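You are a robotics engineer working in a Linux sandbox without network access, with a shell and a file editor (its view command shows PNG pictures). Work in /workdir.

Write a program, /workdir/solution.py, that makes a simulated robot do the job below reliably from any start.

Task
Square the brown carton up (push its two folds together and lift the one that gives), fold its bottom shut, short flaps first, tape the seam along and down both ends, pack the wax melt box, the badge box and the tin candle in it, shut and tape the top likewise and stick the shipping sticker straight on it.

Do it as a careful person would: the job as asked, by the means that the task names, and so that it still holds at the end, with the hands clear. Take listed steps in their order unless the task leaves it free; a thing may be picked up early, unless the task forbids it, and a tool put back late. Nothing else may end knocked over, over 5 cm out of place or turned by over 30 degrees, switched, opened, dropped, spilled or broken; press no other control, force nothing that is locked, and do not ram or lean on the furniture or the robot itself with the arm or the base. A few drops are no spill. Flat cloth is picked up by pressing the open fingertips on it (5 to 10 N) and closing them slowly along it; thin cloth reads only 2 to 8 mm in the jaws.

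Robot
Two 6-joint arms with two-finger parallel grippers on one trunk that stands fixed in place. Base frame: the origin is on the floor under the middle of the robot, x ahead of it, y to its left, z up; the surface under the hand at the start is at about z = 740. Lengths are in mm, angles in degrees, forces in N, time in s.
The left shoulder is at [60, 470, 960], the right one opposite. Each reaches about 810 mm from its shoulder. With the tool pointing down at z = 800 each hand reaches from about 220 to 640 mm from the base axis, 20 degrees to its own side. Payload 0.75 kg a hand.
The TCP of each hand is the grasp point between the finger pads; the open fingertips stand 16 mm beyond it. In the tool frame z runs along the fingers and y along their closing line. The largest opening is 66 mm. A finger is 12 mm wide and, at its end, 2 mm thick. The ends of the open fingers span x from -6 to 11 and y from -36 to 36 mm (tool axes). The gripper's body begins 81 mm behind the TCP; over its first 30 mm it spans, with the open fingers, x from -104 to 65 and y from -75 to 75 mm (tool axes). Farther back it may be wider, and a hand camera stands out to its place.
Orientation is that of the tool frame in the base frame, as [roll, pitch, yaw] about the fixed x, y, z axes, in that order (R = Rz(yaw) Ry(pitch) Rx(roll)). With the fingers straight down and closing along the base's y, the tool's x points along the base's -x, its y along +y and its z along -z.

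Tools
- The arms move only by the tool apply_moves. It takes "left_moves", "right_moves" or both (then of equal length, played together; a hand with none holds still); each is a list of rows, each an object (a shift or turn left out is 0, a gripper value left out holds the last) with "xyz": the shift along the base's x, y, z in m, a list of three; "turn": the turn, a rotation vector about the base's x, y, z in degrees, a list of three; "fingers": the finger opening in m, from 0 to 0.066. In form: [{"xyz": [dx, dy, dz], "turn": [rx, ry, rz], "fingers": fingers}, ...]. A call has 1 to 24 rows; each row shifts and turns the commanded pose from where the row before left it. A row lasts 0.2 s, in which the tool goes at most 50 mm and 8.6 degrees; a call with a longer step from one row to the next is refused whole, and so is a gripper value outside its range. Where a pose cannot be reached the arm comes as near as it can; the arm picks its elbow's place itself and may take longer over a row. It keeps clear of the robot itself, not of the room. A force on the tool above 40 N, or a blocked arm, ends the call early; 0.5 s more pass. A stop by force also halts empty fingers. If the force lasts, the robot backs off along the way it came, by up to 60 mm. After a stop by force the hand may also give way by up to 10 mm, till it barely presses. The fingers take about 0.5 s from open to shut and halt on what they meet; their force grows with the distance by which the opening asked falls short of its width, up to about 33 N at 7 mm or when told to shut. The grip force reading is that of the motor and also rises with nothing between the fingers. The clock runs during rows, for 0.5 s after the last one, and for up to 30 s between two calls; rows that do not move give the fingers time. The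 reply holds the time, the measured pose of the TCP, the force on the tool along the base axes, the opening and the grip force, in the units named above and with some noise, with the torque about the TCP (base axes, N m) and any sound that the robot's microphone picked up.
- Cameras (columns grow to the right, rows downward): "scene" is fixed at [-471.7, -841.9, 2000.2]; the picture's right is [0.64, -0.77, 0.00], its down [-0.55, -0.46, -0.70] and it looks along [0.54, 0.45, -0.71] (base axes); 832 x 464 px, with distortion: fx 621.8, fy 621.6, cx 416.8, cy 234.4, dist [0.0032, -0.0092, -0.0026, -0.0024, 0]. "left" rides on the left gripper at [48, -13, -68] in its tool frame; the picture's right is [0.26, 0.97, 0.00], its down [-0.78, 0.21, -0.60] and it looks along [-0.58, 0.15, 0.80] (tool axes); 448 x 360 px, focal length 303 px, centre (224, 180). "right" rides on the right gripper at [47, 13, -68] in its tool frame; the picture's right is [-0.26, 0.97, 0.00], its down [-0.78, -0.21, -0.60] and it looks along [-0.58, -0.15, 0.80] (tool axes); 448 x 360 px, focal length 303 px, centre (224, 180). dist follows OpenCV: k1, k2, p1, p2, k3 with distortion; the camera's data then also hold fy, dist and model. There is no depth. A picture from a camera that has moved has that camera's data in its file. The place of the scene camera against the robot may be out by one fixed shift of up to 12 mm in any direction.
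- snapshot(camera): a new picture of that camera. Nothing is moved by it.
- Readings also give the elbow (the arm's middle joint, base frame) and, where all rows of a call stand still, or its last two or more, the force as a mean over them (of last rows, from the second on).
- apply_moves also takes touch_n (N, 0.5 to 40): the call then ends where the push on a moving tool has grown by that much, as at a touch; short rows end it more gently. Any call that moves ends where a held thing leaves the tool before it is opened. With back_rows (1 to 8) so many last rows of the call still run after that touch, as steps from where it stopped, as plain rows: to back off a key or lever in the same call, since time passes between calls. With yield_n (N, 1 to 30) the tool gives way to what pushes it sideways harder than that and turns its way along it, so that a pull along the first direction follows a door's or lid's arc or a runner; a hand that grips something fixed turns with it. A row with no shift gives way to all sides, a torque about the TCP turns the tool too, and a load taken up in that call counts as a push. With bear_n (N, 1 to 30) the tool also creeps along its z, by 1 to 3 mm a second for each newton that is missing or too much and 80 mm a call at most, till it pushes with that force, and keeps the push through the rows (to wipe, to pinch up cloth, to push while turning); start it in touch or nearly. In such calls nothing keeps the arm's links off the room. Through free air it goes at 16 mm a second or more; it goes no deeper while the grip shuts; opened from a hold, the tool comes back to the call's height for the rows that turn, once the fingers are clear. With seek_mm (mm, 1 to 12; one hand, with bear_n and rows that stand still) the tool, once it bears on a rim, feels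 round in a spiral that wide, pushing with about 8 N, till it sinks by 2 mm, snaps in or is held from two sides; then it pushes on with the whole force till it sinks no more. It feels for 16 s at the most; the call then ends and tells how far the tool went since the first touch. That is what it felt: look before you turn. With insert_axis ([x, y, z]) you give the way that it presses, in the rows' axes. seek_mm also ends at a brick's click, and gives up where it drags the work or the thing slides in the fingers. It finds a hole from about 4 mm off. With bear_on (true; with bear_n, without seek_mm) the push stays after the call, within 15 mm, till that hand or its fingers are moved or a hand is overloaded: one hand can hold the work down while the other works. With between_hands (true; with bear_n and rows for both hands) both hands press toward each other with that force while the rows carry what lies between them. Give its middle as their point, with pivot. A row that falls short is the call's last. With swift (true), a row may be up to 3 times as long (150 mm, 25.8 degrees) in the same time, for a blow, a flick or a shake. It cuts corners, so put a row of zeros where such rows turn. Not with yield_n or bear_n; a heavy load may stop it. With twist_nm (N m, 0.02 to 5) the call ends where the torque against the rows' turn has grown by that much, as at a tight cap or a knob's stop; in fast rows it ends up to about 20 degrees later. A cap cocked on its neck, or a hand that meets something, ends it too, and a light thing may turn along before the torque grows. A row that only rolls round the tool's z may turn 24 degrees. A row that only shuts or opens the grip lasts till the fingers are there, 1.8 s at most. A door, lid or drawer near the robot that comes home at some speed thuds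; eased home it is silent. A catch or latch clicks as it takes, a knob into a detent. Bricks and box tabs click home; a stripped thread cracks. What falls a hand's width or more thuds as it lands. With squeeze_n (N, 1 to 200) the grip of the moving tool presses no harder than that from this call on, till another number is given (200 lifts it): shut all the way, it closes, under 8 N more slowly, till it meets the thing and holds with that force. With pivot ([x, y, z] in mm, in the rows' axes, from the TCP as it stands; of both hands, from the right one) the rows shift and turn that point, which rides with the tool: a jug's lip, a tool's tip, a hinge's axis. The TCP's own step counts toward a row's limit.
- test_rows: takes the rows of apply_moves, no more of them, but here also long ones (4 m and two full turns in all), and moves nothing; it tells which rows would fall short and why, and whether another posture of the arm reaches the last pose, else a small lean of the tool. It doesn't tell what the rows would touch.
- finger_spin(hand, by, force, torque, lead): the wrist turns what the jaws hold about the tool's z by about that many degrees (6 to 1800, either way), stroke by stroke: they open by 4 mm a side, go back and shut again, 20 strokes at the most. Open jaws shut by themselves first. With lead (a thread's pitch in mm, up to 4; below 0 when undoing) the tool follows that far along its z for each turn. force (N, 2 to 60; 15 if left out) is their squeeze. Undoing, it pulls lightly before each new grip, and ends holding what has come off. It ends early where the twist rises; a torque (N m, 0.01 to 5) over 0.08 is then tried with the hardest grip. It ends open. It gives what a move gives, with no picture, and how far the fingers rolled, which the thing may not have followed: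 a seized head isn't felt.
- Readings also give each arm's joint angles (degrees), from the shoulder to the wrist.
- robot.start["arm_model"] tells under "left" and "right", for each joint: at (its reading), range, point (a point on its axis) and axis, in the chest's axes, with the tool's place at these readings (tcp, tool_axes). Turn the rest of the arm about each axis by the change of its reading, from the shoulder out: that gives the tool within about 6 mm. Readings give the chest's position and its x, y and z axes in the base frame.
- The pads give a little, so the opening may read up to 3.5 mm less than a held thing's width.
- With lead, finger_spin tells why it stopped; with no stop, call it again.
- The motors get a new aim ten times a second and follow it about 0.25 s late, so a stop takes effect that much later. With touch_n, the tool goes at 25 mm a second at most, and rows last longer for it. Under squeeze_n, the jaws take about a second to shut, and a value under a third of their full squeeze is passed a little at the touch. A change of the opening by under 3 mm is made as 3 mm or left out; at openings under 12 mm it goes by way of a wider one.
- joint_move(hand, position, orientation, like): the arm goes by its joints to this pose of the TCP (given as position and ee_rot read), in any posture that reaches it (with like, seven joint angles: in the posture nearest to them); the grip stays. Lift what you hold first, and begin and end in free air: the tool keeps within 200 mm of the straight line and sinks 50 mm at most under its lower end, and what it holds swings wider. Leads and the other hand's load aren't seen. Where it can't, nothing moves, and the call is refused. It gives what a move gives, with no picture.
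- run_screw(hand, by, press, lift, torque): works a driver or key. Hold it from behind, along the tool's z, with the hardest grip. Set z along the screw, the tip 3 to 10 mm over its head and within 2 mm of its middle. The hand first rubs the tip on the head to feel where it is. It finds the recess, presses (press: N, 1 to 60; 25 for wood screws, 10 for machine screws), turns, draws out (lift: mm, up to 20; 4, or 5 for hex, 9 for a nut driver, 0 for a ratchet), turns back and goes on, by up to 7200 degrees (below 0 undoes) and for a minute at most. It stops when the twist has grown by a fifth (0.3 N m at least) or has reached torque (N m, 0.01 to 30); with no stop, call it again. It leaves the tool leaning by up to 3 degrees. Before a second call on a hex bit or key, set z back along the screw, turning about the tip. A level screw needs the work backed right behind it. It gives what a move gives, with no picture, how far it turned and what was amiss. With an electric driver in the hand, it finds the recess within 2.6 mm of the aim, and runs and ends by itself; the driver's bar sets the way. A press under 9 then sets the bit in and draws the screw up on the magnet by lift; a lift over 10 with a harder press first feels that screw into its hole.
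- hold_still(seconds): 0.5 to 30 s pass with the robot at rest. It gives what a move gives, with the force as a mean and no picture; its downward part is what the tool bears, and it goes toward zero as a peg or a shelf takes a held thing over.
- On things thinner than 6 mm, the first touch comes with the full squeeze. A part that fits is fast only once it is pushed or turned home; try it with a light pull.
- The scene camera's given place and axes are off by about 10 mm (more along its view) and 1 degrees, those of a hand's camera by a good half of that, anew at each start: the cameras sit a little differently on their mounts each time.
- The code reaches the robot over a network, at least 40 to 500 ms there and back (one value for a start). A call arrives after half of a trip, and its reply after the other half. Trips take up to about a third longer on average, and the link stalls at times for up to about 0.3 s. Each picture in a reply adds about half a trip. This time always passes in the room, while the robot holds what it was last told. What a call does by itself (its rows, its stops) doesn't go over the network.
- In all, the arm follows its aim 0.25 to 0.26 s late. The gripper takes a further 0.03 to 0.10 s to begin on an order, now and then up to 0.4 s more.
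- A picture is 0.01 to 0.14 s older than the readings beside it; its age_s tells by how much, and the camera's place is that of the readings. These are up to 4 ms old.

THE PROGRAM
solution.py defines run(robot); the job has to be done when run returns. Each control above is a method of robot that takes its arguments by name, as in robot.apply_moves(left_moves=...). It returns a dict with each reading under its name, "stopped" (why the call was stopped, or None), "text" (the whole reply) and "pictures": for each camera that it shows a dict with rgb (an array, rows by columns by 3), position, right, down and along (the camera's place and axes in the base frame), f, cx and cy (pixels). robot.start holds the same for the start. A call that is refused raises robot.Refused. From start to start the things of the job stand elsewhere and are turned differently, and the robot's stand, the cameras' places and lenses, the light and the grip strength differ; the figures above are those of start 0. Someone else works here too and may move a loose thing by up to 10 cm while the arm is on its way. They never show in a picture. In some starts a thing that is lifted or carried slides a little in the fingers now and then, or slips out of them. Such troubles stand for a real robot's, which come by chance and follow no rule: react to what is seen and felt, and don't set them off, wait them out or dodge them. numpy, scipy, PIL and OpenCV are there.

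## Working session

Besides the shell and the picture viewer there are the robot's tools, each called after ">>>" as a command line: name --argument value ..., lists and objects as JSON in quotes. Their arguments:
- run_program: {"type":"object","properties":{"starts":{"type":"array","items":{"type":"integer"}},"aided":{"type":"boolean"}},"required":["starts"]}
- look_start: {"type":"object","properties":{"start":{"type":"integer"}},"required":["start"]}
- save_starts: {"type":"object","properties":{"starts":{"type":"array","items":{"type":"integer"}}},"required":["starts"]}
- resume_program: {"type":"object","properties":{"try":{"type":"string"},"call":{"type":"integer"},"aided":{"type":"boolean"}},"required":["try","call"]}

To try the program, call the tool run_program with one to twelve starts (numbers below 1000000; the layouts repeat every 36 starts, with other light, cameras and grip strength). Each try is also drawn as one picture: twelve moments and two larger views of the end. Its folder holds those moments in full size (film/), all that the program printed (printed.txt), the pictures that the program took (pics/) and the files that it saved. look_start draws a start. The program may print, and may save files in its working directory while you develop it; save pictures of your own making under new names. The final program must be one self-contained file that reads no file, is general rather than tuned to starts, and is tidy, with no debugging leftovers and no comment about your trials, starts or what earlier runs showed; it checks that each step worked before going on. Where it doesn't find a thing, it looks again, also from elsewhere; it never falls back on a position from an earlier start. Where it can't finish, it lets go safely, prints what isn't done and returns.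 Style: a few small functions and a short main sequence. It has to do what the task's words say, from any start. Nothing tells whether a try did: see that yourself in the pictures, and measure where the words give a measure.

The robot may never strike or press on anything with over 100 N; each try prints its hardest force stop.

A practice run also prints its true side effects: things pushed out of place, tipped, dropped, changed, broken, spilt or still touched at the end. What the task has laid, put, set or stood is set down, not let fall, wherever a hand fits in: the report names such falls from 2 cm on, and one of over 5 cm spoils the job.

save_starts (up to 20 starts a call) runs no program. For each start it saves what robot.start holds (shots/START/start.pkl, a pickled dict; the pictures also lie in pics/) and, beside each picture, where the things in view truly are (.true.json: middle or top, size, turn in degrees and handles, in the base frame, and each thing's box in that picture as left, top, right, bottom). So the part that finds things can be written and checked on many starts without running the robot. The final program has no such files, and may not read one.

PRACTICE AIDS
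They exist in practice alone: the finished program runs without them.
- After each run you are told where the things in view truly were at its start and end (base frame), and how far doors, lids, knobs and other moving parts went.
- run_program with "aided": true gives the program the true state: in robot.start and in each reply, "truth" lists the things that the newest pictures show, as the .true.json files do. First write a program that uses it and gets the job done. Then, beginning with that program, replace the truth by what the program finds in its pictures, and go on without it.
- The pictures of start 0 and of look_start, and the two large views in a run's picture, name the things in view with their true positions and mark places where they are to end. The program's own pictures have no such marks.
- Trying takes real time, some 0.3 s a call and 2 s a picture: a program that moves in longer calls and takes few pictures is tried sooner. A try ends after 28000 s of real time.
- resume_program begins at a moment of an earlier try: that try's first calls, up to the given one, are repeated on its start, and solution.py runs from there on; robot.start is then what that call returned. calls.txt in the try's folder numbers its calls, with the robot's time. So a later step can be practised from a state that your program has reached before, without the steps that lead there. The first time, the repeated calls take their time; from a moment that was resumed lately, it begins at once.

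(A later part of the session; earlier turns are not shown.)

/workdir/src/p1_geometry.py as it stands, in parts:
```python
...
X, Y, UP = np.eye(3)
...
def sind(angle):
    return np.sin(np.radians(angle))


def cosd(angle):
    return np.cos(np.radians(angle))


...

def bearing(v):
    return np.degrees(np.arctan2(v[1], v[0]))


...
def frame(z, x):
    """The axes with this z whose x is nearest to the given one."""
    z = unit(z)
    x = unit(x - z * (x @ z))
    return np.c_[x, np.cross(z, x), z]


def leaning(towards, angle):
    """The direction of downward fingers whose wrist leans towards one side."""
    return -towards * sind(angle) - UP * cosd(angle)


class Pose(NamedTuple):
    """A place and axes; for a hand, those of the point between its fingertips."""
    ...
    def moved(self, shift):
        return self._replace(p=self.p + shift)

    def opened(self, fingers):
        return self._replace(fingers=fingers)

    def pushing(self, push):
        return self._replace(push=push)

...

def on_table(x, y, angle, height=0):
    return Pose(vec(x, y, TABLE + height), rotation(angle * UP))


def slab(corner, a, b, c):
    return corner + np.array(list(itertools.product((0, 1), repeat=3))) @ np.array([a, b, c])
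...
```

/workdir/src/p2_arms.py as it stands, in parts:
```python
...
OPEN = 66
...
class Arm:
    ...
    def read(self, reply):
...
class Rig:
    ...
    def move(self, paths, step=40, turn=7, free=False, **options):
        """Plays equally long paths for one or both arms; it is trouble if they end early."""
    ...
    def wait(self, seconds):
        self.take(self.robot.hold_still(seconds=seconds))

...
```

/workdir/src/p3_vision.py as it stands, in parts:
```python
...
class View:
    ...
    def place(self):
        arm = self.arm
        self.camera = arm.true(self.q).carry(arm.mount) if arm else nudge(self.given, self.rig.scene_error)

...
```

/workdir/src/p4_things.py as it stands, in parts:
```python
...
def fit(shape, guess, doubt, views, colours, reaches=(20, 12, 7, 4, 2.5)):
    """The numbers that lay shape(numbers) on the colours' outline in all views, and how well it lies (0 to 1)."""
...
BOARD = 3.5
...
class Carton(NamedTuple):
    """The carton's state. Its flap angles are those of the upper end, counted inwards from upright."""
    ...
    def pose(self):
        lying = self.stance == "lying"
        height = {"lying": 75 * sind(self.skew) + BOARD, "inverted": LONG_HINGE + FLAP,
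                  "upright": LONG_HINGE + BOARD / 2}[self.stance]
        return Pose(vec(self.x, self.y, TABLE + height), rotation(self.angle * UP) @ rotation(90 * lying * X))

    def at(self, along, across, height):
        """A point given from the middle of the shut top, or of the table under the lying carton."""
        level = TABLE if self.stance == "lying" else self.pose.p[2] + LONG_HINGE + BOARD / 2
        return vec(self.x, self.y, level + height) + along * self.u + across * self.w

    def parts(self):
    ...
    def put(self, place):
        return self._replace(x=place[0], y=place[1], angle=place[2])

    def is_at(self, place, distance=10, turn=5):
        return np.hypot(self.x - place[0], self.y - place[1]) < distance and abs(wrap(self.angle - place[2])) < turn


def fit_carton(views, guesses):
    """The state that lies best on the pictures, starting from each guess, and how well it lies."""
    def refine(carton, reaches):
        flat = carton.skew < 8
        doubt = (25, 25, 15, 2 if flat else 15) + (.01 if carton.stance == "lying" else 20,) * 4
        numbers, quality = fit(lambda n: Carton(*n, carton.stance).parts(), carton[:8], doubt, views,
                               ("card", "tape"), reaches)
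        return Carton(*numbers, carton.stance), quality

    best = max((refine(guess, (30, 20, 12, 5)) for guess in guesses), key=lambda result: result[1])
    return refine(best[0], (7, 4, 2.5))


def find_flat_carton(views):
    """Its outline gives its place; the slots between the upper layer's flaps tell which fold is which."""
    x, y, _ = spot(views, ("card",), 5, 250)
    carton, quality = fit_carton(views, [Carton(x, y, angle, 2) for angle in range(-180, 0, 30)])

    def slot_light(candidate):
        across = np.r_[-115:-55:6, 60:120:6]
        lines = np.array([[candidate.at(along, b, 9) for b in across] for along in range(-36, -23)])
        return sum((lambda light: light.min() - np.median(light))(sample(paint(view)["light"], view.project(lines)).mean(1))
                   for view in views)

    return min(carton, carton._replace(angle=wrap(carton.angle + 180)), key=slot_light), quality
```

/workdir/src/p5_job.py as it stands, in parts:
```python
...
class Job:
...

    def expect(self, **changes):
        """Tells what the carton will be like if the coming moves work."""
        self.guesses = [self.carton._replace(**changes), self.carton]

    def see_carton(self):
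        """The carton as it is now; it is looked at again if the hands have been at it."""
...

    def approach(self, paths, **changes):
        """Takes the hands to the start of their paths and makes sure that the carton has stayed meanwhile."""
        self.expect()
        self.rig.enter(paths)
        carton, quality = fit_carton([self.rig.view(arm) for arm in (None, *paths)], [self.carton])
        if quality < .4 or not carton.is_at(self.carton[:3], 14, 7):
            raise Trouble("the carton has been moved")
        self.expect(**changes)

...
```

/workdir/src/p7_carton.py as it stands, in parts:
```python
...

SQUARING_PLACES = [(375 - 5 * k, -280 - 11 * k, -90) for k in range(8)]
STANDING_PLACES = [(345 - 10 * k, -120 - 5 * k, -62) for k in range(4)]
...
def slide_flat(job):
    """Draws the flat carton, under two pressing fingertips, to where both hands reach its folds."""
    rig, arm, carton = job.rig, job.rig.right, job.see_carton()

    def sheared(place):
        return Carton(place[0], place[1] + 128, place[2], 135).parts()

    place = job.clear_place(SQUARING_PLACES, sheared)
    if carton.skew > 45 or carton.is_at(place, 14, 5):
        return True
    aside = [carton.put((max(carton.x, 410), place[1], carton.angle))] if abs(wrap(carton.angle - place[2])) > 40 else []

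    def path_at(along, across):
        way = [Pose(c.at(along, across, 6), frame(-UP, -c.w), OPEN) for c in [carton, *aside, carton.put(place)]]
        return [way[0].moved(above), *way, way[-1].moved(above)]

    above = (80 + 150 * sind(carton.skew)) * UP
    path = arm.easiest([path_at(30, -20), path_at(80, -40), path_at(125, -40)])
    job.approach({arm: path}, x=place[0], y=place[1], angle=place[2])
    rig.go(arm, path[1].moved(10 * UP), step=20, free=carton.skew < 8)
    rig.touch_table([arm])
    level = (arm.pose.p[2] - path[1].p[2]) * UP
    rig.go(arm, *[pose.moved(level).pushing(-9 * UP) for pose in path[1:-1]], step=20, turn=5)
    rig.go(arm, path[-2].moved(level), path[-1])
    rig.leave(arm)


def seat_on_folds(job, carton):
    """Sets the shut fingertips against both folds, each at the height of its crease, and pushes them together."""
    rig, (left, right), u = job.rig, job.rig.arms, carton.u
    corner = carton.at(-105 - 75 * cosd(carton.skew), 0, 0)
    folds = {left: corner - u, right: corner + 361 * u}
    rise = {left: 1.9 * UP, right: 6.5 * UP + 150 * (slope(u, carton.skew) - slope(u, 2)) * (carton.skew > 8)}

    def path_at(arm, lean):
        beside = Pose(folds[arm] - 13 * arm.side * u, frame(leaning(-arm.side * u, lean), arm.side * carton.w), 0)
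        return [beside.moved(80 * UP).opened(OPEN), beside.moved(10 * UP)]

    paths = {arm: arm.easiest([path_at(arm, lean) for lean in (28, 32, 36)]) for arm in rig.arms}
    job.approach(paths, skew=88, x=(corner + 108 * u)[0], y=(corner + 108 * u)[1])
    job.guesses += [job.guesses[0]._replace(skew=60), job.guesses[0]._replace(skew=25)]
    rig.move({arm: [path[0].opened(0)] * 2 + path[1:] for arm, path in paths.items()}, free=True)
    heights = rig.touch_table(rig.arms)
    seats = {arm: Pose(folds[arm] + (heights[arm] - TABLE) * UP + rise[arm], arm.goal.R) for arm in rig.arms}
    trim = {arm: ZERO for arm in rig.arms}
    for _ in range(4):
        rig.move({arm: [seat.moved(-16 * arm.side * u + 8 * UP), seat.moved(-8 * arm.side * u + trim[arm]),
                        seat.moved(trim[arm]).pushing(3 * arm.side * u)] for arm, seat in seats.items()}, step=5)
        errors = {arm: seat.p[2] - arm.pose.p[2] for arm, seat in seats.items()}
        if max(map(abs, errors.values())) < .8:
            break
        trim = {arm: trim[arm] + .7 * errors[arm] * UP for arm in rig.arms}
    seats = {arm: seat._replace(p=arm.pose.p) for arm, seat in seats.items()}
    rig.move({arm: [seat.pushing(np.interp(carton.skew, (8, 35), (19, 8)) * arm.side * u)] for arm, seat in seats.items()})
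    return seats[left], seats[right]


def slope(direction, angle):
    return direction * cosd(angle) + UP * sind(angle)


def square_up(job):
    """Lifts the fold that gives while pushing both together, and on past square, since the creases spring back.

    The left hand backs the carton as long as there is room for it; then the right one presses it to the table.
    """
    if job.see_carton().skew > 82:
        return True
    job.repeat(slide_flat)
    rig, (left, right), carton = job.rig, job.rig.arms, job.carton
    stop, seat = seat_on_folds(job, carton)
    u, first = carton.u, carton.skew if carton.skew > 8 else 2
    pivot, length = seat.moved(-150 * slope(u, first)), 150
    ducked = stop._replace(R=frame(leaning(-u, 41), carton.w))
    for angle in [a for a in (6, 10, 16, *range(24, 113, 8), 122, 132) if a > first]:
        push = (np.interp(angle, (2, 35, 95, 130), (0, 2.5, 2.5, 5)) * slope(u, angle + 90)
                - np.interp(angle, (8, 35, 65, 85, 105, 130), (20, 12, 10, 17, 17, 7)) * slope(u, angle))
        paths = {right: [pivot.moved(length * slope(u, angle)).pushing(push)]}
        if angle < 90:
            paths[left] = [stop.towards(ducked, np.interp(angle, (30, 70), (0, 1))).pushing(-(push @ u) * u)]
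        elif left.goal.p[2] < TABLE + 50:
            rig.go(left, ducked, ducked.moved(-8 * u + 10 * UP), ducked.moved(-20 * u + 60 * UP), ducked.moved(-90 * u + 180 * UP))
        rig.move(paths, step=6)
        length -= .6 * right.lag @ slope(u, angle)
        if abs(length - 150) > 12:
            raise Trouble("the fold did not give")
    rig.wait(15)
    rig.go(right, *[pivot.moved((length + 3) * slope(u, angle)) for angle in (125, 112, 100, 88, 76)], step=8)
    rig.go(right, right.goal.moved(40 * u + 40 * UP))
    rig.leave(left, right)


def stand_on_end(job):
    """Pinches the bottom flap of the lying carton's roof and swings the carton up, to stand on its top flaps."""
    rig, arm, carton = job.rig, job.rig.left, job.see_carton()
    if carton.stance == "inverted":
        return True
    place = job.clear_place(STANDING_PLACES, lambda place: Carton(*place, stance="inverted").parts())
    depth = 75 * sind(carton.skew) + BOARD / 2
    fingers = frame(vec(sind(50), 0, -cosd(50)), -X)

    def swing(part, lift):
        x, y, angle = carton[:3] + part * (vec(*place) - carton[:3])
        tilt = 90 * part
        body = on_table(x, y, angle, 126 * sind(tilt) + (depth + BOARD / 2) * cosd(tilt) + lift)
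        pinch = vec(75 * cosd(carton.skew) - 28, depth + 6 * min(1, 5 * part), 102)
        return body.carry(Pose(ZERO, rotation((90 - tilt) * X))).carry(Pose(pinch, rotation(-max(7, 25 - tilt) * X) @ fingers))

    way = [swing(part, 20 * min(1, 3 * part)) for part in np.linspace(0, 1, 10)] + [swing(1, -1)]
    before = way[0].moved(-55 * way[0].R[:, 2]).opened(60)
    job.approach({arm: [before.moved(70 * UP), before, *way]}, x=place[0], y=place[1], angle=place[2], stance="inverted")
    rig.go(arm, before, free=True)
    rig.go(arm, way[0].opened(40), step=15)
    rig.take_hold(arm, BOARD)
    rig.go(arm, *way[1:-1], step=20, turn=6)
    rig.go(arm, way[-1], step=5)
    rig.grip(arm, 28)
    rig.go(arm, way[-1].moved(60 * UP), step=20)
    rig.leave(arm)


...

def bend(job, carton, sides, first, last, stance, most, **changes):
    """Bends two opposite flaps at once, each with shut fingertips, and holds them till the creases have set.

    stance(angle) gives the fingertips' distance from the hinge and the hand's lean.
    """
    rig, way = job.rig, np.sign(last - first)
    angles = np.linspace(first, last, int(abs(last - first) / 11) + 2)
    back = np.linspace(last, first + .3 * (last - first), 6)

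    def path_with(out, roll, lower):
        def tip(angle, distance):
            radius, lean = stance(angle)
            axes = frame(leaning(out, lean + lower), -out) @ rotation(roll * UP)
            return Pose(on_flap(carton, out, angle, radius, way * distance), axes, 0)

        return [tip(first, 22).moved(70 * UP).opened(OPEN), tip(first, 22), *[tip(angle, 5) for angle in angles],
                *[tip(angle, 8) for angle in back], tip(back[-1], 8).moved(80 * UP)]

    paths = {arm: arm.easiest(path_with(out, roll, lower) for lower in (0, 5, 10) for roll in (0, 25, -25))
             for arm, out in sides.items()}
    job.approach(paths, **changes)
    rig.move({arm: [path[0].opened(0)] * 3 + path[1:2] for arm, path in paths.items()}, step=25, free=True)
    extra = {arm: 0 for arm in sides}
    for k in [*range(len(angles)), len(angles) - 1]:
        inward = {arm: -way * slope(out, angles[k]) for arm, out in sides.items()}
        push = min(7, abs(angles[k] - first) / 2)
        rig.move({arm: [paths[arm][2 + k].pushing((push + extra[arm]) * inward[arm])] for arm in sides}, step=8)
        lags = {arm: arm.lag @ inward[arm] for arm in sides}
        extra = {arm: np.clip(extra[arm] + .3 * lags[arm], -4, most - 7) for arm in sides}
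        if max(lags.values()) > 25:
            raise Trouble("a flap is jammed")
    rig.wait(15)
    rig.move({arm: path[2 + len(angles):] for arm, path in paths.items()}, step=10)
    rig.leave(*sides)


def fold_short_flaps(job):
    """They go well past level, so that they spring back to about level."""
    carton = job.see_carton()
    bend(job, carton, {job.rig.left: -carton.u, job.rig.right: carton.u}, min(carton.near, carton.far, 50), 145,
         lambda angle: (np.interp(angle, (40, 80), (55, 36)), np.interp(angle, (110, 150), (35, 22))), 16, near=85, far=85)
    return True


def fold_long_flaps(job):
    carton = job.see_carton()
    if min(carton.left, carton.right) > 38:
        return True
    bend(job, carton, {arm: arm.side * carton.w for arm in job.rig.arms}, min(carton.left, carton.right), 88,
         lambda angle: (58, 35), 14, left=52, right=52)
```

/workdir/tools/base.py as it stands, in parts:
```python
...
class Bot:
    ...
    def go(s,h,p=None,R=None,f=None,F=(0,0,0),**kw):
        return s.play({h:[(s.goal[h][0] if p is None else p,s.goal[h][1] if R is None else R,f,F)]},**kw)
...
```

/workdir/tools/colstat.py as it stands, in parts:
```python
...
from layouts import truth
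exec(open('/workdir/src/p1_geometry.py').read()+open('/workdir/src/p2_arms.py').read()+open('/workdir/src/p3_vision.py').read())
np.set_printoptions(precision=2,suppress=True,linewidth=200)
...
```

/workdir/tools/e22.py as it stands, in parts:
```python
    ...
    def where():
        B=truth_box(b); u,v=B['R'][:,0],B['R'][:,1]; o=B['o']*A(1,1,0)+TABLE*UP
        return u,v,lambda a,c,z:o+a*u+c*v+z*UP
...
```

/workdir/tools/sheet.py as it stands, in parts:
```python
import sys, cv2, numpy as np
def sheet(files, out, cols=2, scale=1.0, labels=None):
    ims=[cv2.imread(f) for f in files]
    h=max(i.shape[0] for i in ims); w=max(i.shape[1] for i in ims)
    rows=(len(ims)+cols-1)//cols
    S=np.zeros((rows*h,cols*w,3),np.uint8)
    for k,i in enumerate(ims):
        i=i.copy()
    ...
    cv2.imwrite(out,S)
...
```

```bash
cd /workdir; tools/lg 080 | grep -v jump | cut -c1-175 | grep -v -E "touch_table|square_up l|seat_on" | head -120
```

```text
==== erect call 99 real 0 sim 160.5
[101] enter r 355.7 -251.7 832.6 e -3.0 -0.5 -0.6 F -2 -2 1 P 0 0 0 op 65.8 q 36 14 115 1 50 28
 ## [103] approach lying 373.4 -220.9 -78.1 1.9 flaps 0 0 0 0 q 0.96 (1s) | true 372.0 -222.2 746.5 az -79.0 uz 0.00 vz -0.00 th 2 ft=0 fb=0 bt=0 bb=0 lt=0 lb=0
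[104] slide_flat r 358.3 -249.7 755.4 e -0.4 1.4 -0.6 F 2 0 1 P 0 0 0 op 65.8 q 36 25 117 1 37 28
[111] slide_flat r 354.8 -306.1 751.8 e -0.2 3.9 -0.1 F 3 3 2 P 0 0 -9 op 65.8 q 28 21 125 2 32 31
[112] slide_flat r 353.3 -313.0 833.1 e -1.7 -3.0 -0.2 F 0 0 -3 P 0 0 0 op 65.8 q 27 8 123 1 47 31
[113] leave r 357.0 -399.5 1030.8 e -3.0 0.5 0.8 F 0 0 -2 P 0 0 0 op 65.8 q 13 -11 105 1 85 16
 ## [118] see_carton lying 375.9 -280.1 -89.3 2.4 flaps 0 0 0 0 q 0.97 (1s) | true 374.8 -281.4 746.5 az -89.6 uz 0.00 vz 0.00 th 2 ft=0 fb=0 bt=0 bb=0 lt=0 lb=0
[121] enter l 372.8 -84.0 818.5 e -0.8 2.3 -1.5 F -3 6 1 P 0 0 0 op 63.6 q 54 51 56 24 53 -135
[121] enter r 378.6 -473.3 821.4 e 0.4 0.9 1.4 F 1 -1 1 P 0 0 0 op 65.8 q -19 14 124 33 55 -38
 ## [124] approach lying 374.4 -275.2 -89.0 2.5 flaps 0 0 0 0 q 0.70 (1s) | true 374.7 -281.4 746.3 az -89.6 uz -0.00 vz -0.00 th 2 ft=0 fb=0 rt=0 bt=0 bb=0 lt=0 lb=0
[142] square_up r 384.2 -464.2 758.5 e 5.3 -1.5 2.2 F 3 -22 -1 P 0 20 -2 op 0.0 q -18 24 125 41 45 -46
[143] square_up r 381.1 -462.8 768.0 e 2.2 -0.5 1.2 F 2 -21 -2 P 0 19 -3 op 0.0 q -18 23 125 39 47 -46
[144] square_up r 380.9 -459.8 783.9 e 2.0 -0.7 1.5 F 1 -19 0 P 0 17 -4 op 0.0 q -17 20 126 38 48 -43
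[145] square_up r 381.0 -453.1 803.6 e 2.3 -0.5 1.1 F 2 -15 3 P 0 15 -5 op 0.0 q -16 16 126 37 50 -39
[146] square_up r 380.2 -444.5 822.0 e 1.6 -1.5 0.5 F 2 -15 5 P 0 12 -5 op 0.0 q -15 13 126 36 53 -36
[147] square_up r 379.8 -430.8 840.8 e 1.3 0.4 1.5 F 0 -11 6 P 0 11 -6 op 0.0 q -12 10 125 35 55 -32
[148] square_up r 380.0 -414.6 857.5 e 1.7 2.0 2.4 F 3 -8 5 P 0 9 -7 op 0.0 q -9 7 125 35 56 -28
[149] square_up r 377.9 -398.1 870.2 e -0.2 1.7 1.7 F 1 -7 4 P 0 8 -7 op 0.0 q -7 5 125 35 57 -24
[150] square_up r 377.2 -380.2 879.7 e -0.7 1.1 0.1 F 0 -6 6 P 0 7 -8 op 0.0 q -3 3 125 34 57 -20
[151] square_up r 376.5 -360.1 887.5 e -1.2 1.1 0.1 F 1 -4 7 P 0 6 -11 op 0.0 q 1 2 124 34 57 -16
[152] square_up r 376.0 -340.9 891.8 e -1.5 -0.6 -0.7 F 1 -4 9 P 0 5 -15 op 0.0 q 4 2 124 34 56 -12
[153] square_up r 375.6 -323.3 893.2 e -1.6 -4.4 -1.1 F 1 -2 10 P 0 3 -17 op 0.0 q 8 2 123 34 54 -9
[155] square_up r 374.9 -298.9 892.3 e -2.1 -1.4 -0.7 F -2 1 19 P 0 1 -17 op 0.0 q 12 3 122 34 53 -6
[156] square_up r 374.5 -277.2 887.9 e -2.2 -0.6 -1.0 F -2 2 19 P 0 -1 -17 op 0.0 q 16 4 122 35 51 -3
[157] square_up r 373.0 -256.1 880.0 e -3.5 0.5 -1.6 F -3 5 14 P 0 -2 -15 op 0.0 q 20 6 121 35 49 -1
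[158] square_up r 373.2 -240.0 861.9 e -3.0 -6.6 -7.1 F -1 -1 4 P 0 -2 -11 op 0.0 q 22 9 120 35 45 1
[159] square_up r 380.1 -225.6 850.4 e 4.1 -9.5 1.5 F -5 -7 18 P 0 -1 -9 op 0.0 q 24 12 119 38 42 0
[161] square_up r 378.6 -345.5 892.7 e 1.1 3.2 10.9 F -5 -1 17 P 0 0 0 op 0.0 q 3 2 124 35 56 -15
[162] square_up r 374.4 -389.7 918.0 e -3.6 -1.0 -3.7 F 0 0 -2 P 0 0 0 op 0.0 q -5 -1 122 31 64 -16
[163] leave l 337.9 218.7 1030.2 e -2.1 -1.3 0.2 F 0 -1 -2 P 0 0 0 op 65.8 q 41 4 87 4 90 -138
[163] leave r 356.7 -400.2 1027.0 e -3.3 -0.2 -3.0 F 0 0 -2 P 0 0 0 op 65.8 q -7 -11 110 28 84 -8
 ## [168] see_carton lying 376.6 -236.7 -88.8 78.9 flaps 0 0 0 0 q 0.78 (2s) | true 376.1 -240.5 817.5 az -89.5 uz -0.00 vz -0.00 th 80 ft=0 fb=0 rt=0 rb=0 bt=0 bb=0 lt=0 lb=0
[171] enter l 370.7 -101.8 818.2 e -3.1 1.5 -1.8 F -3 4 0 P 0 0 0 op 65.8 q 54 53 55 27 50 -136
[171] enter r 381.8 -491.5 820.8 e 0.0 -0.3 0.8 F -2 1 1 P 0 0 0 op 65.8 q -22 16 122 31 57 -40
 ## [174] approach lying 375.2 -238.5 -89.2 78.1 flaps 0 0 0 0 q 0.79 (1s) | true 376.2 -243.0 817.2 az -89.5 uz 0.00 vz -0.00 th 78 ft=0 fb=0 rt=0 rb=0 bt=0 bb=0 lt=0 lb=0
[201] square_up r 374.3 -345.7 889.0 e -4.6 8.9 1.3 F 4 3 8 P 0 5 -15 op 0.0 q 3 3 124 35 57 -15
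[202] square_up r 373.1 -336.4 886.9 e -5.3 -2.6 -2.9 F 0 -1 1 P 0 3 -17 op 0.0 q 6 3 124 33 56 -13
[204] square_up r 370.4 -317.0 878.6 e -7.7 -4.0 -8.7 F -2 1 6 P 0 1 -17 op 0.0 q 9 4 123 34 54 -9
[205] square_up r 372.3 -303.7 867.6 e -5.3 -9.7 -10.9 F -1 1 3 P 0 -1 -17 op 0.0 q 12 6 123 34 51 -8
 ## TROUBLE the fold did not give
[206] withdraw l 380.3 -26.6 933.3 e 2.6 0.9 4.1 F 1 0 -2 P 0 0 0 op 14.0 q 47 29 81 41 45 -154
[207] withdraw l 380.3 -0.9 963.7 e 3.7 0.4 4.5 F 3 -3 0 P 0 0 0 op 14.0 q 45 23 84 41 48 -154
[208] withdraw l 379.2 0.6 1031.4 e 2.6 1.8 2.2 F 0 0 -1 P 0 0 0 op 14.0 q 45 20 75 36 58 -145
[209] withdraw l 343.2 220.4 1032.1 e 3.2 0.4 2.1 F 2 -4 1 P 0 0 0 op 66.1 q 40 4 87 4 90 -139
[210] withdraw r 371.1 -305.3 866.4 e -1.7 -1.8 -1.0 F -2 0 1 P 0 0 0 op 14.3 q 12 6 123 33 51 -8
[211] withdraw r 374.4 -322.2 902.0 e 0.2 -1.4 -1.4 F 1 1 -3 P 0 0 0 op 14.0 q 9 2 120 31 58 -6
[212] withdraw r 373.4 -323.8 973.4 e -0.9 -3.0 -0.0 F 0 0 -2 P 0 0 0 op 14.0 q 9 -4 113 27 71 1
[213] withdraw r 358.5 -402.6 1028.8 e -1.5 -2.6 -1.2 F 0 0 -2 P 0 0 0 op 65.8 q -6 -10 108 26 86 -7
 ## [218] see_carton lying 369.5 -281.5 -88.0 91.3 flaps 0 0 0 0 q 0.79 (3s) | true 369.4 -284.7 818.6 az -88.6 uz -0.00 vz -0.00 th 93 fb=0 rt=0 rb=0 bt=0 bb=0 lt=0 lb=0
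==== stand call 218 real 545 sim 331.2
[220] enter l 230.8 -211.6 976.7 e -2.2 2.7 -3.4 F 0 3 1 P 0 0 0 op 59.6 q 84 42 69 -88 34 32
 ## [222] approach lying 370.6 -289.8 -87.9 100.6 flaps 0 0 0 0 q 0.89 (1s) | true 369.3 -284.8 818.6 az -88.6 uz -0.00 vz -0.00 th 93 ft=0 fb=0 rt=0 rb=0 bt=0 bb=0 lt=0 lb=0
[223] stand_on_end l 232.2 -216.4 911.3 e -0.9 -2.1 1.1 F 0 0 1 P 0 0 0 op 59.6 q 83 49 70 -101 35 47
[224] stand_on_end l 268.2 -253.6 894.1 e 1.6 1.7 -1.1 F -1 5 2 P 0 0 0 op 41.7 q 80 60 50 -89 32 31
[225] take_hold l 268.8 -258.0 907.6 e 2.3 -2.7 12.4 F 0 1 8 P 0 0 0 op 4.8 q 80 60 49 -90 31 28
[226] stand_on_end l 408.4 -54.4 987.2 e 4.3 0.5 -0.8 F 4 -4 -2 P 0 0 0 op 2.5 q 51 26 79 28 30 -25
[227] stand_on_end l 406.3 -55.4 969.7 e 2.2 -0.5 2.7 F 0 0 4 P 0 0 0 op 2.5 q 51 27 81 33 28 -29
[228] stand_on_end l 406.2 -55.6 967.9 e 2.1 -0.7 0.9 F 1 0 1 P 0 0 0 op 28.3 q 51 27 81 33 28 -29
[229] stand_on_end l 405.4 -53.4 1024.5 e 1.3 1.5 -2.5 F 0 0 -2 P 0 0 0 op 28.3 q 51 24 75 26 36 -21
[230] leave l 342.0 220.1 1032.6 e 2.0 0.1 2.6 F 3 -1 0 P 0 0 0 op 66.1 q 22 -18 127 55 46 -66
 ## [235] see_carton inverted 337.1 -118.8 -63.0 90.2 flaps 0 1 0 3 q 0.85 (1s) | true 336.5 -124.5 866.3 az -63.1 uz 0.00 vz -1.00 th 90 ft=1 fb=0 rt=0 rb=0 bb=-2 lt=0 lb=0
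==== short_flaps call 235 real 635 sim 358.8
[238] enter l 278.9 -3.6 1035.3 e -0.3 1.3 -3.1 F -1 3 -1 P 0 0 0 op 66.1 q 64 9 87 3 52 156
[238] enter r 392.7 -234.0 1038.3 e -2.3 -1.4 -0.1 F -3 0 0 P 0 0 0 op 65.8 q 17 9 87 35 90 82
 ## [241] approach inverted 335.7 -119.4 -64.4 92.0 flaps 1 -1 -3 -1 q 0.75 (1s) | true 336.5 -124.5 866.3 az -63.1 uz 0.00 vz -1.00 th 90 ft=1 fb=0 rt=0 rb=0 bt=0 bb=-2 lt=0 
[242] bend l 278.9 -5.5 970.9 e -0.3 -0.6 2.5 F 0 0 1 P 0 0 0 op 0.0 q 64 12 97 2 38 158
[242] bend r 396.2 -231.0 968.2 e 1.2 1.6 -0.2 F 0 1 2 P 0 0 0 op 0.0 q 17 12 96 36 78 75
[243] bend l 283.4 -19.6 965.4 e -3.6 0.5 -2.7 F -2 5 -1 P 0 0 0 op 0.0 q 64 15 93 2 40 157
[243] bend r 391.0 -220.8 969.0 e 3.7 -3.3 0.9 F 4 0 0 P 0 0 0 op 0.0 q 19 12 97 36 78 76
[244] bend l 290.5 -29.5 967.1 e -0.9 -0.6 -0.8 F -4 7 1 P 3 -5 -1 op 0.0 q 64 17 89 3 41 157
[244] bend r 380.7 -201.4 972.2 e -2.2 7.3 4.3 F 5 -2 0 P -3 6 -1 op 0.0 q 22 12 97 38 77 78
[245] bend l 295.1 -38.3 964.2 e -0.8 -0.8 -1.8 F -4 6 1 P 3 -6 -3 op 0.0 q 64 19 87 3 41 157
[245] bend r 377.2 -194.5 970.1 e -1.3 5.5 4.2 F 5 -2 0 P -3 5 -2 op 0.0 q 23 12 97 38 76 79
[246] bend l 299.0 -45.6 960.3 e -1.0 0.1 -2.0 F -3 6 1 P 3 -5 -4 op 0.0 q 64 21 85 3 42 157
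[246] bend r 374.4 -189.2 967.1 e 0.2 2.6 4.7 F 4 -2 2 P -2 4 -3 op 0.0 q 24 12 98 38 75 79
[247] bend l 302.5 -52.5 954.3 e -1.0 0.1 -2.0 F -3 5 2 P 2 -5 -5 op 0.0 q 64 23 83 2 42 157
[247] bend r 369.4 -180.0 958.7 e -1.4 4.9 2.4 F 1 -2 4 P -2 4 -4 op 0.0 q 25 12 98 38 73 79
[248] bend l 305.2 -57.1 949.0 e 0.2 -1.5 2.2 F -1 2 5 P 2 -4 -5 op 0.0 q 64 23 83 3 40 157
[248] bend r 367.0 -177.3 948.7 e -2.2 4.6 1.9 F 1 0 6 P -1 3 -4 op 0.0 q 26 13 100 39 71 79
[249] bend l 306.3 -58.5 941.2 e 0.7 -1.9 3.5 F 0 -2 8 P 1 -3 -6 op 0.0 q 64 24 84 3 39 157
[249] bend r 366.4 -176.2 940.0 e -2.4 4.8 2.3 F 0 1 6 P -1 2 -4 op 0.0 q 26 14 100 39 70 78
[250] bend l 305.8 -57.7 930.4 e 0.7 -1.9 1.2 F 2 -3 8 P 1 -2 -7 op 0.0 q 64 25 85 2 37 157
[250] bend r 366.5 -177.8 930.6 e -2.6 3.9 1.3 F 0 2 6 P -1 1 -4 op 0.0 q 26 14 101 39 69 76
[251] bend l 305.0 -56.0 923.0 e 0.3 -1.0 0.8 F 2 -4 7 P 0 -1 -8 op 0.0 q 64 25 86 2 36 157
[251] bend r 366.6 -177.8 922.8 e -2.9 4.8 0.7 F 0 3 7 P 0 0 -4 op 0.0 q 26 15 102 39 68 76
[252] bend l 305.3 -55.9 913.2 e 0.1 -0.0 -2.6 F 1 -3 6 P 0 0 -8 op 0.0 q 64 26 86 2 35 157
[252] bend r 367.0 -178.2 915.5 e -2.1 3.4 -0.2 F 0 3 5 P 0 0 -4 op 0.0 q 26 15 103 39 67 75
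[253] bend l 304.8 -55.3 907.1 e -0.3 0.5 -2.2 F 0 -2 5 P -1 2 -7 op 0.0 q 64 26 87 2 35 157
[253] bend r 367.1 -178.4 908.4 e -2.0 3.3 -0.8 F 0 1 5 P 0 -1 -4 op 0.0 q 26 16 103 39 66 74
[254] bend l 304.1 -52.4 899.6 e -0.5 2.3 -3.3 F 0 0 4 P -1 2 -6 op 0.0 q 64 27 86 2 36 157
[254] bend r 371.5 -184.7 903.0 e 1.8 -1.9 0.2 F 0 2 6 P 1 -2 -4 op 0.0 q 26 16 103 38 65 75
[255] bend l 303.7 -51.8 897.8 e 0.2 0.8 1.1 F 0 0 5 P -1 3 -4 op 0.0 q 64 28 84 2 40 157
[255] bend r 371.3 -187.1 895.0 e 0.5 -2.1 -1.7 F -2 2 5 P 1 -2 -3 op 0.0 q 27 16 103 34 64 77
[256] bend l 304.1 -50.5 896.2 e 2.2 -0.9 5.0 F 2 -3 5 P -2 4 -4 op 0.0 q 63 29 81 3 44 157
[256] bend r 372.7 -189.3 890.0 e 0.4 -1.3 -1.2 F -3 1 9 P 1 -2 -2 op 0.0 q 28 16 103 31 63 80
[257] bend l 304.2 -48.2 895.0 e 4.3 -2.5 8.6 F 5 -8 8 P -3 5 -4 op 0.0 q 63 30 78 3 48 157
[257] bend r 374.1 -188.9 888.5 e -0.2 3.0 2.1 F -4 2 10 P 1 -2 -2 op 0.0 q 29 16 103 28 62 82
[258] bend l 304.5 -48.0 894.9 e 4.5 -2.3 8.6 F 5 -7 9 P -4 7 -5 op 0.0 q 63 31 78 3 49 157
[258] bend r 374.6 -188.8 888.3 e 0.3 3.1 1.9 F -4 5 10 P 1 -3 -2 op 0.0 q 29 16 103 28 62 83
[260] bend l 302.0 -49.9 1034.8 e -0.9 1.5 -1.7 F 0 0 -2 P 0 0 0 op 0.0 q 64 19 73 2 55 157
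[260] bend r 371.3 -188.4 1036.2 e -0.0 -2.3 -0.3 F 0 1 -1 P 0 0 0 op 0.0 q 24 8 88 36 84 88
[261] leave l 339.0 220.1 1031.5 e -1.0 0.1 1.5 F 3 -2 0 P 0 0 0 op 66.1 q 30 -16 117 27 52 112
[261] leave r 361.4 -399.9 1031.1 e 1.4 0.1 1.1 F 0 0 1 P 0 0 0 op 65.8 q -7 0 100 30 99 59
==== long_flaps call 261 real 811 sim 407.5
 ## [266] see_carton inverted 337.6 -118.5 -62.3 89.2 flaps 1 30 0 20 q 0.83 (1s) | true 338.0 -122.8 866.2 az -62.7 uz 0.00 vz -1.00 th 89 fb=0 rt=0 rb=83 bb=-2 lt=0 lb=78
[268] enter r 268.6 -153.5 1027.5 e -2.9 -0.4 -1.5 F -2 -2 -2 P 0 0 0 op 49.8 q 56 4 88 2 88 121
 ## [270] approach inverted 335.7 -118.8 -62.5 89.4 flaps 1 38 -2 20 q 0.69 (1s) | true 338.0 -122.8 866.3 az -62.7 uz 0.00 vz -1.00 th 89 ft=0 fb=0 rt=0 rb=83 bt=1 bb=-2 lt=0
[271] drag r 271.0 -151.5 971.6 e 0.5 2.2 2.7 F 1 0 1 P 0 0 0 op 49.8 q 56 5 97 2 77 121
[272] take_hold r 270.4 -152.4 969.2 e -0.1 1.3 0.3 F 0 1 5 P 0 0 0 op 2.2 q 56 5 98 2 77 121
[273] drag r 370.5 -188.2 969.8 e 0.5 -2.5 0.8 F -3 -2 8 P 0 0 0 op 2.2 q 42 12 88 0 79 46
[274] drag r 371.1 -187.3 967.4 e 1.1 -1.6 -1.6 F 0 -1 2 P 0 0 0 op 40.3 q 42 13 88 0 79 46
[275] drag r 370.8 -187.6 1016.9 e 0.8 -2.8 -2.0 F 0 0 -2 P 0 0 0 op 40.3 q 42 12 80 0 88 46
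[276] leave r 360.9 -402.7 1031.5 e 0.9 -2.7 1.5 F 3 2 1 P 0 0 0 op 66.1 q 13 -10 104 0 85 16
 ## [281] see_carton inverted 376.9 -111.8 -0.1 86.6 flaps -1 41 -1 22 q 0.94 (2s) | true 376.5 -115.5 866.3 az -1.2 uz -0.00 vz -1.00 th 88 ft=0 fb=1 rb=83 bt=1 bb=-2 lt=0 lb
[284] enter l 373.5 -14.2 1041.6 e -3.7 -2.3 -2.9 F -3 4 -2 P 0 0 0 op 66.1 q 47 26 60 28 70 133
[284] enter r 376.8 -214.5 1043.1 e 0.1 -2.7 -1.4 F -2 -2 -1 P 0 0 0 op 66.1 q 22 -3 101 35 70 107
 ## [287] approach inverted 377.2 -111.3 -0.7 85.4 flaps 0 56 -3 29 q 0.51 (1s) | true 376.5 -115.5 866.3 az -1.2 uz -0.00 vz -1.00 th 88 ft=0 fb=1 rt=0 rb=83 bt=1 bb=-2 lt=0 
[288] bend l 376.2 -13.6 978.9 e -0.9 -1.7 4.3 F 0 -1 0 P 0 0 0 op 0.0 q 47 27 71 31 59 127
[288] bend r 377.1 -210.9 976.5 e 0.5 0.9 2.0 F 1 0 2 P 0 0 0 op 0.0 q 23 0 111 38 58 99
```

```bash
cd /workdir; python3 tools/show.py 080 3 440 262-266 277-281; tools/lg 080 | grep -v jump | cut -c1-150 | sed -n '/^\[288\]/,$p' | head -24
```

```text
[288] bend l 376.2 -13.6 978.9 e -0.9 -1.7 4.3 F 0 -1 0 P 0 0 0 op 0.0 q 47 27 71 31 59 127
[288] bend r 377.1 -210.9 976.5 e 0.5 0.9 2.0 F 1 0 2 P 0 0 0 op 0.0 q 23 0 111 38 58 99
[289] bend l 381.6 -23.6 973.3 e 4.4 5.3 -1.6 F -3 5 -1 P 0 0 0 op 0.0 q 47 30 68 30 60 129
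[289] bend r 376.2 -197.4 971.7 e -0.5 -2.6 -3.2 F -3 -4 0 P 0 0 0 op 0.0 q 25 1 110 38 57 101
[290] bend l 377.0 -38.4 975.0 e -0.1 0.5 -0.1 F -4 8 1 P 0 -6 -1 op 0.0 q 49 32 65 30 61 131
[290] bend r 375.8 -184.4 974.2 e -0.9 0.3 -0.9 F -3 -6 1 P 0 6 -1 op 0.0 q 26 2 109 38 56 103
[291] bend l 386.8 -39.6 972.4 e 9.7 9.3 -1.2 F -3 17 3 P 0 -8 -3 op 0.0 q 48 33 62 29 62 132
[291] bend r 382.9 -181.9 971.7 e 6.1 -7.1 -1.8 F -3 -16 4 P 0 7 -2 op 0.0 q 26 3 108 38 56 104
[292] bend l 400.7 -38.5 965.9 e 23.7 19.9 -4.4 F -4 24 5 P 0 -10 -5 op 0.0 q 47 35 59 28 62 133
[292] bend r 389.0 -182.1 966.9 e 12.3 -16.8 -3.4 F -3 -23 6 P 0 8 -5 op 0.0 q 27 4 108 37 54 105
[293] bend l 414.6 -35.1 955.4 e 37.6 32.1 -10.2 F -3 30 7 P 0 -11 -9 op 0.0 q 46 37 58 27 63 133
[293] bend r 394.2 -182.2 959.2 e 17.4 -25.8 -6.3 F -2 -27 9 P 0 11 -8 op 0.0 q 26 5 108 37 54 105
 ! stopped in row 2 (left hand): the arm was blocked (hand on something outside); the commanded pose is now the measured one
 ## TROUBLE a move was stopped: stopped in row 2 (left hand): the arm was blocked (hand on something outside); the commanded pose is now the measured 
[294] bend l 434.1 -26.6 944.7 e -0.0 -0.0 -0.0 F 3 0 1 P 0 0 0 op 0.0 q 45 39 56 26 63 134
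[294] bend r 404.7 -186.5 953.4 e -0.0 -0.0 -0.0 F 0 -2 0 P 0 0 0 op 0.0 q 26 6 107 37 52 106
[295] withdraw l 435.3 -25.8 949.9 e 1.2 0.9 5.2 F 4 0 1 P 0 0 0 op 14.0 q 45 39 55 25 63 134
[296] withdraw l 424.9 -14.4 994.3 e -7.0 -8.8 15.6 F 4 -5 0 P 0 0 0 op 14.0 q 45 34 57 26 66 134
[297] withdraw l 424.9 -12.4 1062.1 e -7.0 -6.8 13.5 F -5 5 -2 P 0 0 0 op 14.0 q 44 36 39 24 81 140
[298] withdraw l 332.4 213.4 1047.4 e -7.6 -6.6 17.4 F 3 -2 0 P 0 0 0 op 65.8 q 27 -10 107 34 68 113
[299] withdraw r 399.0 -178.3 955.1 e -3.2 4.9 1.5 F 0 0 -1 P 0 0 0 op 14.0 q 27 6 107 37 52 106
[300] withdraw r 398.6 -198.9 993.9 e -1.5 6.3 7.0 F 0 1 -2 P 0 0 0 op 14.0 q 24 1 105 35 58 107
[301] withdraw r 397.5 -200.2 1063.2 e -2.6 5.1 6.3 F 1 0 -2 P 0 0 0 op 14.0 q 24 -1 95 32 69 115
[302] withdraw r 357.2 -394.8 1038.8 e -2.8 5.2 8.8 F 2 -1 0 P 0 0 0 op 65.5 q -10 -14 113 35 83 82
```

View /workdir/view/a.png

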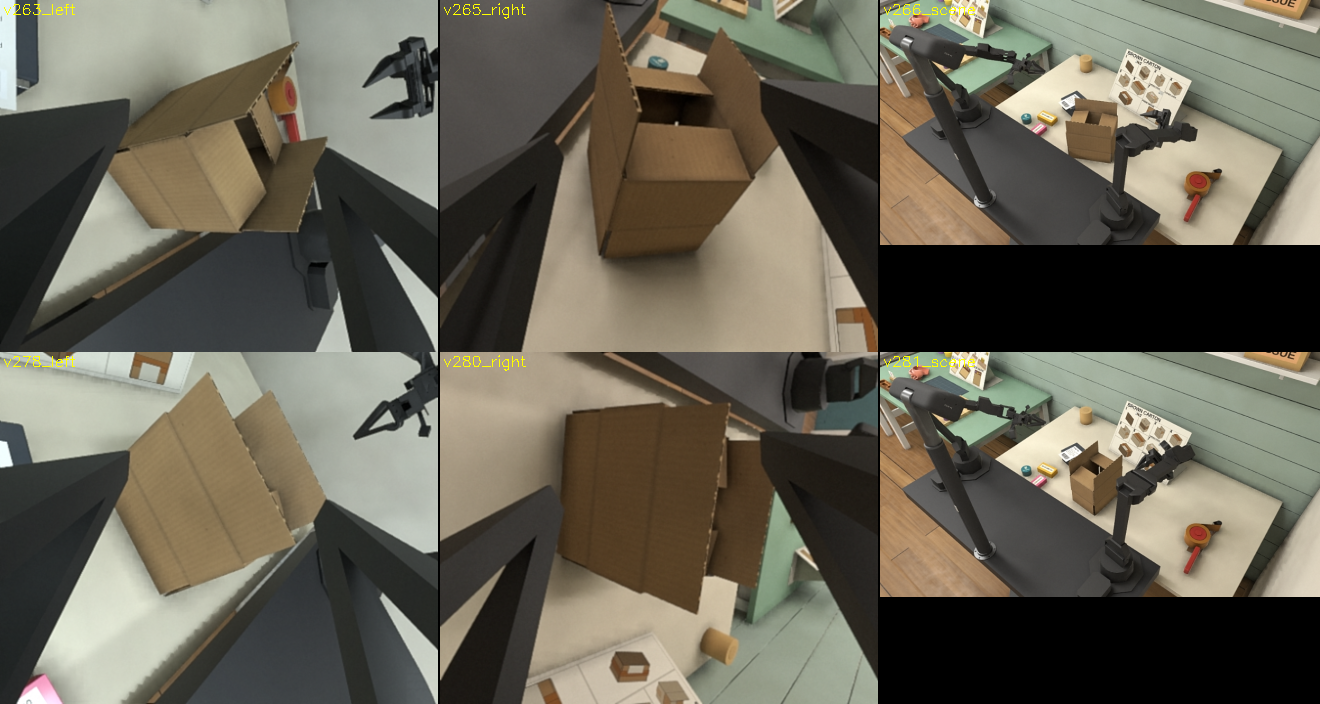

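```bash
cd /workdir; python3 - <<'E'
p='src/p7_carton.py'; s=open(p).read()
s=s.replace("np.interp(angle, (8, 35, 65, 85, 105, 130), (20, 12, 10, 17, 17, 7))","np.interp(angle, (8, 35, 65, 85, 96, 104, 112, 130), (20, 12, 10, 16, 13, 8, 6, 4))")
s=s.replace("stop, seat = seat_on_folds(job, carton)","stop, seat = (seat_on_folds if carton.skew < 60 else seat_on_roof)(job, carton)")
s=s.replace('''def slope(direction, angle):
    return direction * cosd(angle) + UP * sind(angle)
''','''def seat_on_roof(job, carton):
    """For a carton that is nearly square: the left fingertips back its lower fold, the right ones press on its roof."""
    rig, (left, right), u, shear = job.rig, job.rig.arms, carton.u, 75 * cosd(carton.skew)
    stop = Pose(carton.at(-109 - shear, 0, 7), frame(leaning(-u, 41), carton.w), 0)
    seat = Pose(carton.at(70 + shear, 0, 150 * sind(carton.skew) + 2 * BOARD), frame(-UP, -carton.w), 0)
    paths = {left: [stop.moved(-40 * u + 90 * UP).opened(OPEN), stop.moved(-15 * u)],
             right: [seat.moved(80 * UP).opened(OPEN), seat.moved(15 * UP)]}
    job.approach(paths, skew=88, x=carton.at(-shear, 0, 0)[0], y=carton.at(-shear, 0, 0)[1])
    rig.move({arm: [path[0].opened(0)] * 4 + path[1:] for arm, path in paths.items()}, free=True)
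    rig.move({left: [stop], right: [seat.pushing(-5 * UP)]}, step=5)
    return stop._replace(p=left.pose.p), seat._replace(p=right.pose.p)
''')
s=s.replace("ducked = stop._replace(R=frame(leaning(-u, 41), carton.w))","ducked = stop._replace(R=frame(leaning(-u, 41), carton.w))")
s=s.replace("job.approach(paths, skew=88, x=(corner + 108 * u)[0], y=(corner + 108 * u)[1])","job.approach(paths, carton.squared())")
s=s.replace("job.approach(paths, skew=88, x=carton.at(-shear, 0, 0)[0], y=carton.at(-shear, 0, 0)[1])","job.approach(paths, carton.squared())")
s=s.replace("    job.guesses += [job.guesses[0]._replace(skew=60), job.guesses[0]._replace(skew=25)]\n","    job.guesses += [carton.squared(60), carton.squared(25)]\n")
s=s.replace("job.approach({arm: path}, x=place[0], y=place[1], angle=place[2])\n    rig.go(arm, path[1].moved(10","job.approach({arm: path}, carton.put(place))\n    rig.go(arm, path[1].moved(10")
s=s.replace('x=place[0], y=place[1], angle=place[2], stance="inverted")','Carton(*place, stance="inverted"))')
s=s.replace("job.approach({arm: path}, x=place[0], y=place[1], angle=place[2])","job.approach({arm: path}, carton.put(place))")
s=s.replace("def bend(job, carton, sides, first, last, stance, most, **changes):","def bend(job, sides, first, last, stance, outcome):").replace("    rig, way = job.rig, np.sign(last - first)","    rig, carton, way = job.rig, job.carton, np.sign(last - first)")
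s=s.replace("job.approach(paths, **changes)","job.approach(paths, outcome)").replace("-4, most - 7)","-4, 7)").replace("if max(lags.values()) > 25:","if max(lags.values()) > 14:")
s=s.replace("rig.wait(15)","rig.wait(SETTING_TIME)")
s=s.replace("SQUARING_PLACES =","SETTING_TIME = 15\nSQUARING_PLACES =",1)
a=s.index("def fold_short_flaps")
s=s[:a]+'''def fold_short_flaps(job):
    """They go well past level, so that they spring back to about level."""
    carton = job.see_carton()
    bend(job, {job.rig.left: -carton.u, job.rig.right: carton.u}, min(carton.near, carton.far, 40), DEEPEST,
         lambda angle: (np.interp(angle, (40, 80), (55, 42)), np.interp(angle, (70, 140), (35, 6))),
         carton._replace(near=88, far=88))
    return True


def fold_long_flaps(job):
    carton = job.see_carton()
    if min(carton.left, carton.right) > 38:
        return True
    bend(job, {arm: arm.side * carton.w for arm in job.rig.arms}, min(carton.left, carton.right), 88,
         lambda angle: (58, 35), carton._replace(left=52, right=52))


DEEPEST = 150
'''
open(p,'w').write(s)
p='src/p1_geometry.py'; s=open(p).read()
s=s.replace("def bearing(v):",'''def slope(direction, angle):
    return direction * cosd(angle) + UP * sind(angle)


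def bearing(v):''').replace("\n\n\n\ndef on_table","\n\n\ndef on_table"); open(p,'w').write(s)
p='src/p4_things.py'; s=open(p).read()
s=s.replace('''    def is_at(self''','''    def squared(self, skew=88):
        """The lying carton with its floor where it is and another skew."""
        x, y, _ = self.at(75 * (cosd(skew) - cosd(self.skew)), 0, 0)
        return self._replace(x=x, y=y, skew=skew)

    def is_at(self''')
a=s.index("def fit_carton"); b=s.index("def find_flat_carton")
s=s[:a]+'''def fit_carton(views, guesses):
    """The state that lies best on the pictures, starting from each guess, and how well it lies."""
    def refine(carton, reaches):
        free = [carton.stance != "lying" and not (k % 2 and fold > 60) for k, fold in enumerate(carton[4:8])]
        doubt = (25, 25, 15, 2 if carton.skew < 8 else 15, *np.where(free, 20, .01))
        numbers, quality = fit(lambda n: Carton(*n, carton.stance).parts(), carton[:8], doubt, views,
                               ("card", "tape"), reaches)
        return Carton(*numbers, carton.stance), quality

    fits = [refine(refine(guess, (30, 20, 12))[0], (7, 4, 2.5)) for guess in guesses]
    return max(fits, key=lambda result: result[1] + .04 * (result is fits[0]))


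'''+s[b:]
open(p,'w').write(s)
p='src/p5_job.py'; s=open(p).read()
s=s.replace('''    def expect(self, **changes):
        """Tells what the carton will be like if the coming moves work."""
        self.guesses = [self.carton._replace(**changes), self.carton]
''','''    def expect(self, *outcomes):
        """Tells what the carton will be like if the coming moves work."""
        self.guesses = [*outcomes, self.carton]
''').replace("def approach(self, paths, **changes):","def approach(self, paths, outcome):").replace("self.expect(**changes)","self.expect(outcome)")
open(p,'w').write(s)
E
cat tools/tp.py | cut -c1-200; grep -n "def gunR" -A48 tools/base.py | cut -c1-200
```

```text
class Tp:
    def __init__(s,b):
        global GG
        s.b=b; GG=b.GG; s.u,s.w,s.c=b.box; s.dw=getattr(b,'dw',0)
    def G(s,a,z,al,F=(0,0,0)): return (*held(GG,s.c+a*s.u+z*UP+s.dw*s.w,gunR(-s.u,al)),None,np.asarray(F,float))
    def loc(s,o): return A((o-s.c)@s.u,(o-s.c)@s.w,(o-s.c)[2])
    def Mz(s): return s.b.pose('right')[1][:,2]@s.b.last['right_ft_torque']
    def mv(s,a,z,al,F=(0,0,0),see=True,step=5,**kw):
        b=s.b; b.dw=s.dw; st=b.play({'right':[s.G(a,z,al,F)]},step=step,turn=3,quiet=True,**kw); p,R=b.pose('right'); o=p-R@GG[1].T@GG[0]
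        t=see_gun(b) if see else None
        log(b.n,f'{a} {z} {al}',np.round(A(np.dot(F,s.u),F[2]),1),'read',s.loc(o),'true',s.loc(t[0]) if t else '','F',b.force('right'),'Mz %.2f'%s.Mz(),'op',b.last['right_opening'])
        s.dw-=.6*s.loc(o)[1]
        return 'heard' in b.last['text']
    def nY(s,al): return -gunR(-s.u,al)[:,1]
185:def gunR(d,al):
186-    X=-d*cosd(al)-UP*sind(al); Y=-d*sind(al)+UP*cosd(al); return np.c_[X,Y,np.cross(X,Y)]
187-def gun_grasp(lean=0,sx=1,gx=-185):
188-    return A(gx,33.5,-15),frame(A(sind(lean),0,-cosd(lean)),x=A(sx,0,0))
189-def held(G,p,R): return p+R@G[0],R@G[1]
190-def truth_box(b,snap='scene',tag=''):
191-    """body frame of the carton: origin in the middle of the front wall's inner face; axes u,v,n"""
192-    b.T={}; T=b.T
193-    for cam in [snap]+[c for c in ('scene','right','left') if c!=snap]:
194-        b.snap(cam,tag)
195-        if any(n in T for n in ('left wall','right wall','back wall')) and sum('flap' in n for n in T)>=3: break
196-    else:
197-        log('   box not seen'); return getattr(b,'B',None)
198-    th=[T[n]['now'] if n!='back wall' else 180-T[n]['now'] for n in ('left wall','right wall','back wall') if n in T][0]
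199-    e=A(cosd(th),0,sind(th)); H=[A(-105,0,0),A(105,0,0),A(105,0,0)+150*e,A(-105,0,0)+150*e]; M=[];W=[]; fl={}
200-    for k,n in enumerate(['front','right','back','left']):
201-        d=unit(H[(k+1)%4]-H[k]); c=(H[k]+H[(k+1)%4])/2+1.75*np.cross([0,1,0],d); key='brown carton' if k==0 else n+' wall'
202-        if key in T: M.append(c); W.append(T[key]['centre'])
203-        for end,sg in (('top',1),('bottom',-1)):
204-            t=T.get(f'{n} {end} flap')
205-            if t: M.append(c+sg*A(0,(51,47)[k%2],0)); W.append(t['pivot']); fl[n+' '+end]=t['now']
206-    M=np.array(M);W=np.array(W); R=Rot.align_vectors(W-W.mean(0),M-M.mean(0))[0].as_matrix(); o=W.mean(0)-R@M.mean(0)
207-    c=o+R@(75*e)
208-    log('   box o',o,'c',c,'u az %.1f'%np.degrees(np.arctan2(R[1,0],R[0,0])),'uz %.2f vz %.2f'%(R[2,0],R[2,1]),'th',th)
209-    b.B=dict(o=o,R=R,th=th,c=c,flaps=fl); return b.B
210-def az(a): return A(cosd(a),sind(a),0)
211-
212-def trace(h,poses,q=None):
213-    """smallest joint margin along the poses, and the joint path, for the better wrist branch"""
214-    out=[]
215-    for q0 in (ik(h,poses[0][0]-16*poses[0][1][:,2],poses[0][1]) if q is None else [q]):
216-        Q=[q0]
217-        for a,c in zip(poses,poses[1:]):
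218-            n=apart(a,c,30,10)
219-            for k in range(1,n+1):
220-                p,R=between(a,c,k/n); S=ik(h,p-16*R[:,2],R)
221-                if not S: Q.append(LIM[:,1]+99); break
222-                S=[Q[-1]+(x-Q[-1]+180)%360-180 for x in S]; Q.append(min(S,key=lambda x:np.abs(x-Q[-1]).sum()))
223-        out.append((min(margin(x) for x in Q),np.array(Q)))
224-    return max(out,key=lambda x:x[0]) if out else (-999,None)
225-
226-GG=gun_grasp(0,-1,-191)
227-def gun_in_hand(b):
228-    b.tool['right']=GG[1].T@(-GG[0])+A(0,0,16); b.load['right']=(4,GG[1].T@(A(-115,50,0)-GG[0])+A(0,0,16))
229-def gunlog(b,cam='scene'):
230-    b.T={}; b.snap(cam); t=b.T.get('red tape gun')
231-    p,R=b.pose('right'); Rg=R@GG[1].T; o=p-Rg@GG[0]
232-    log('   read roller',o,'centre',o+Rg@A(-141.5,50.5,0),'X',Rg[:,0]*100)
233-    if t: log('   true centre',t['centre'],'X',unit(np.array(t['centre'])-t['handles'][0])*100 if 'handles' in t else '',t['yaw'],t['tilt'],[(k,v) for k,v in t.items() if k not in('name','centre',
```

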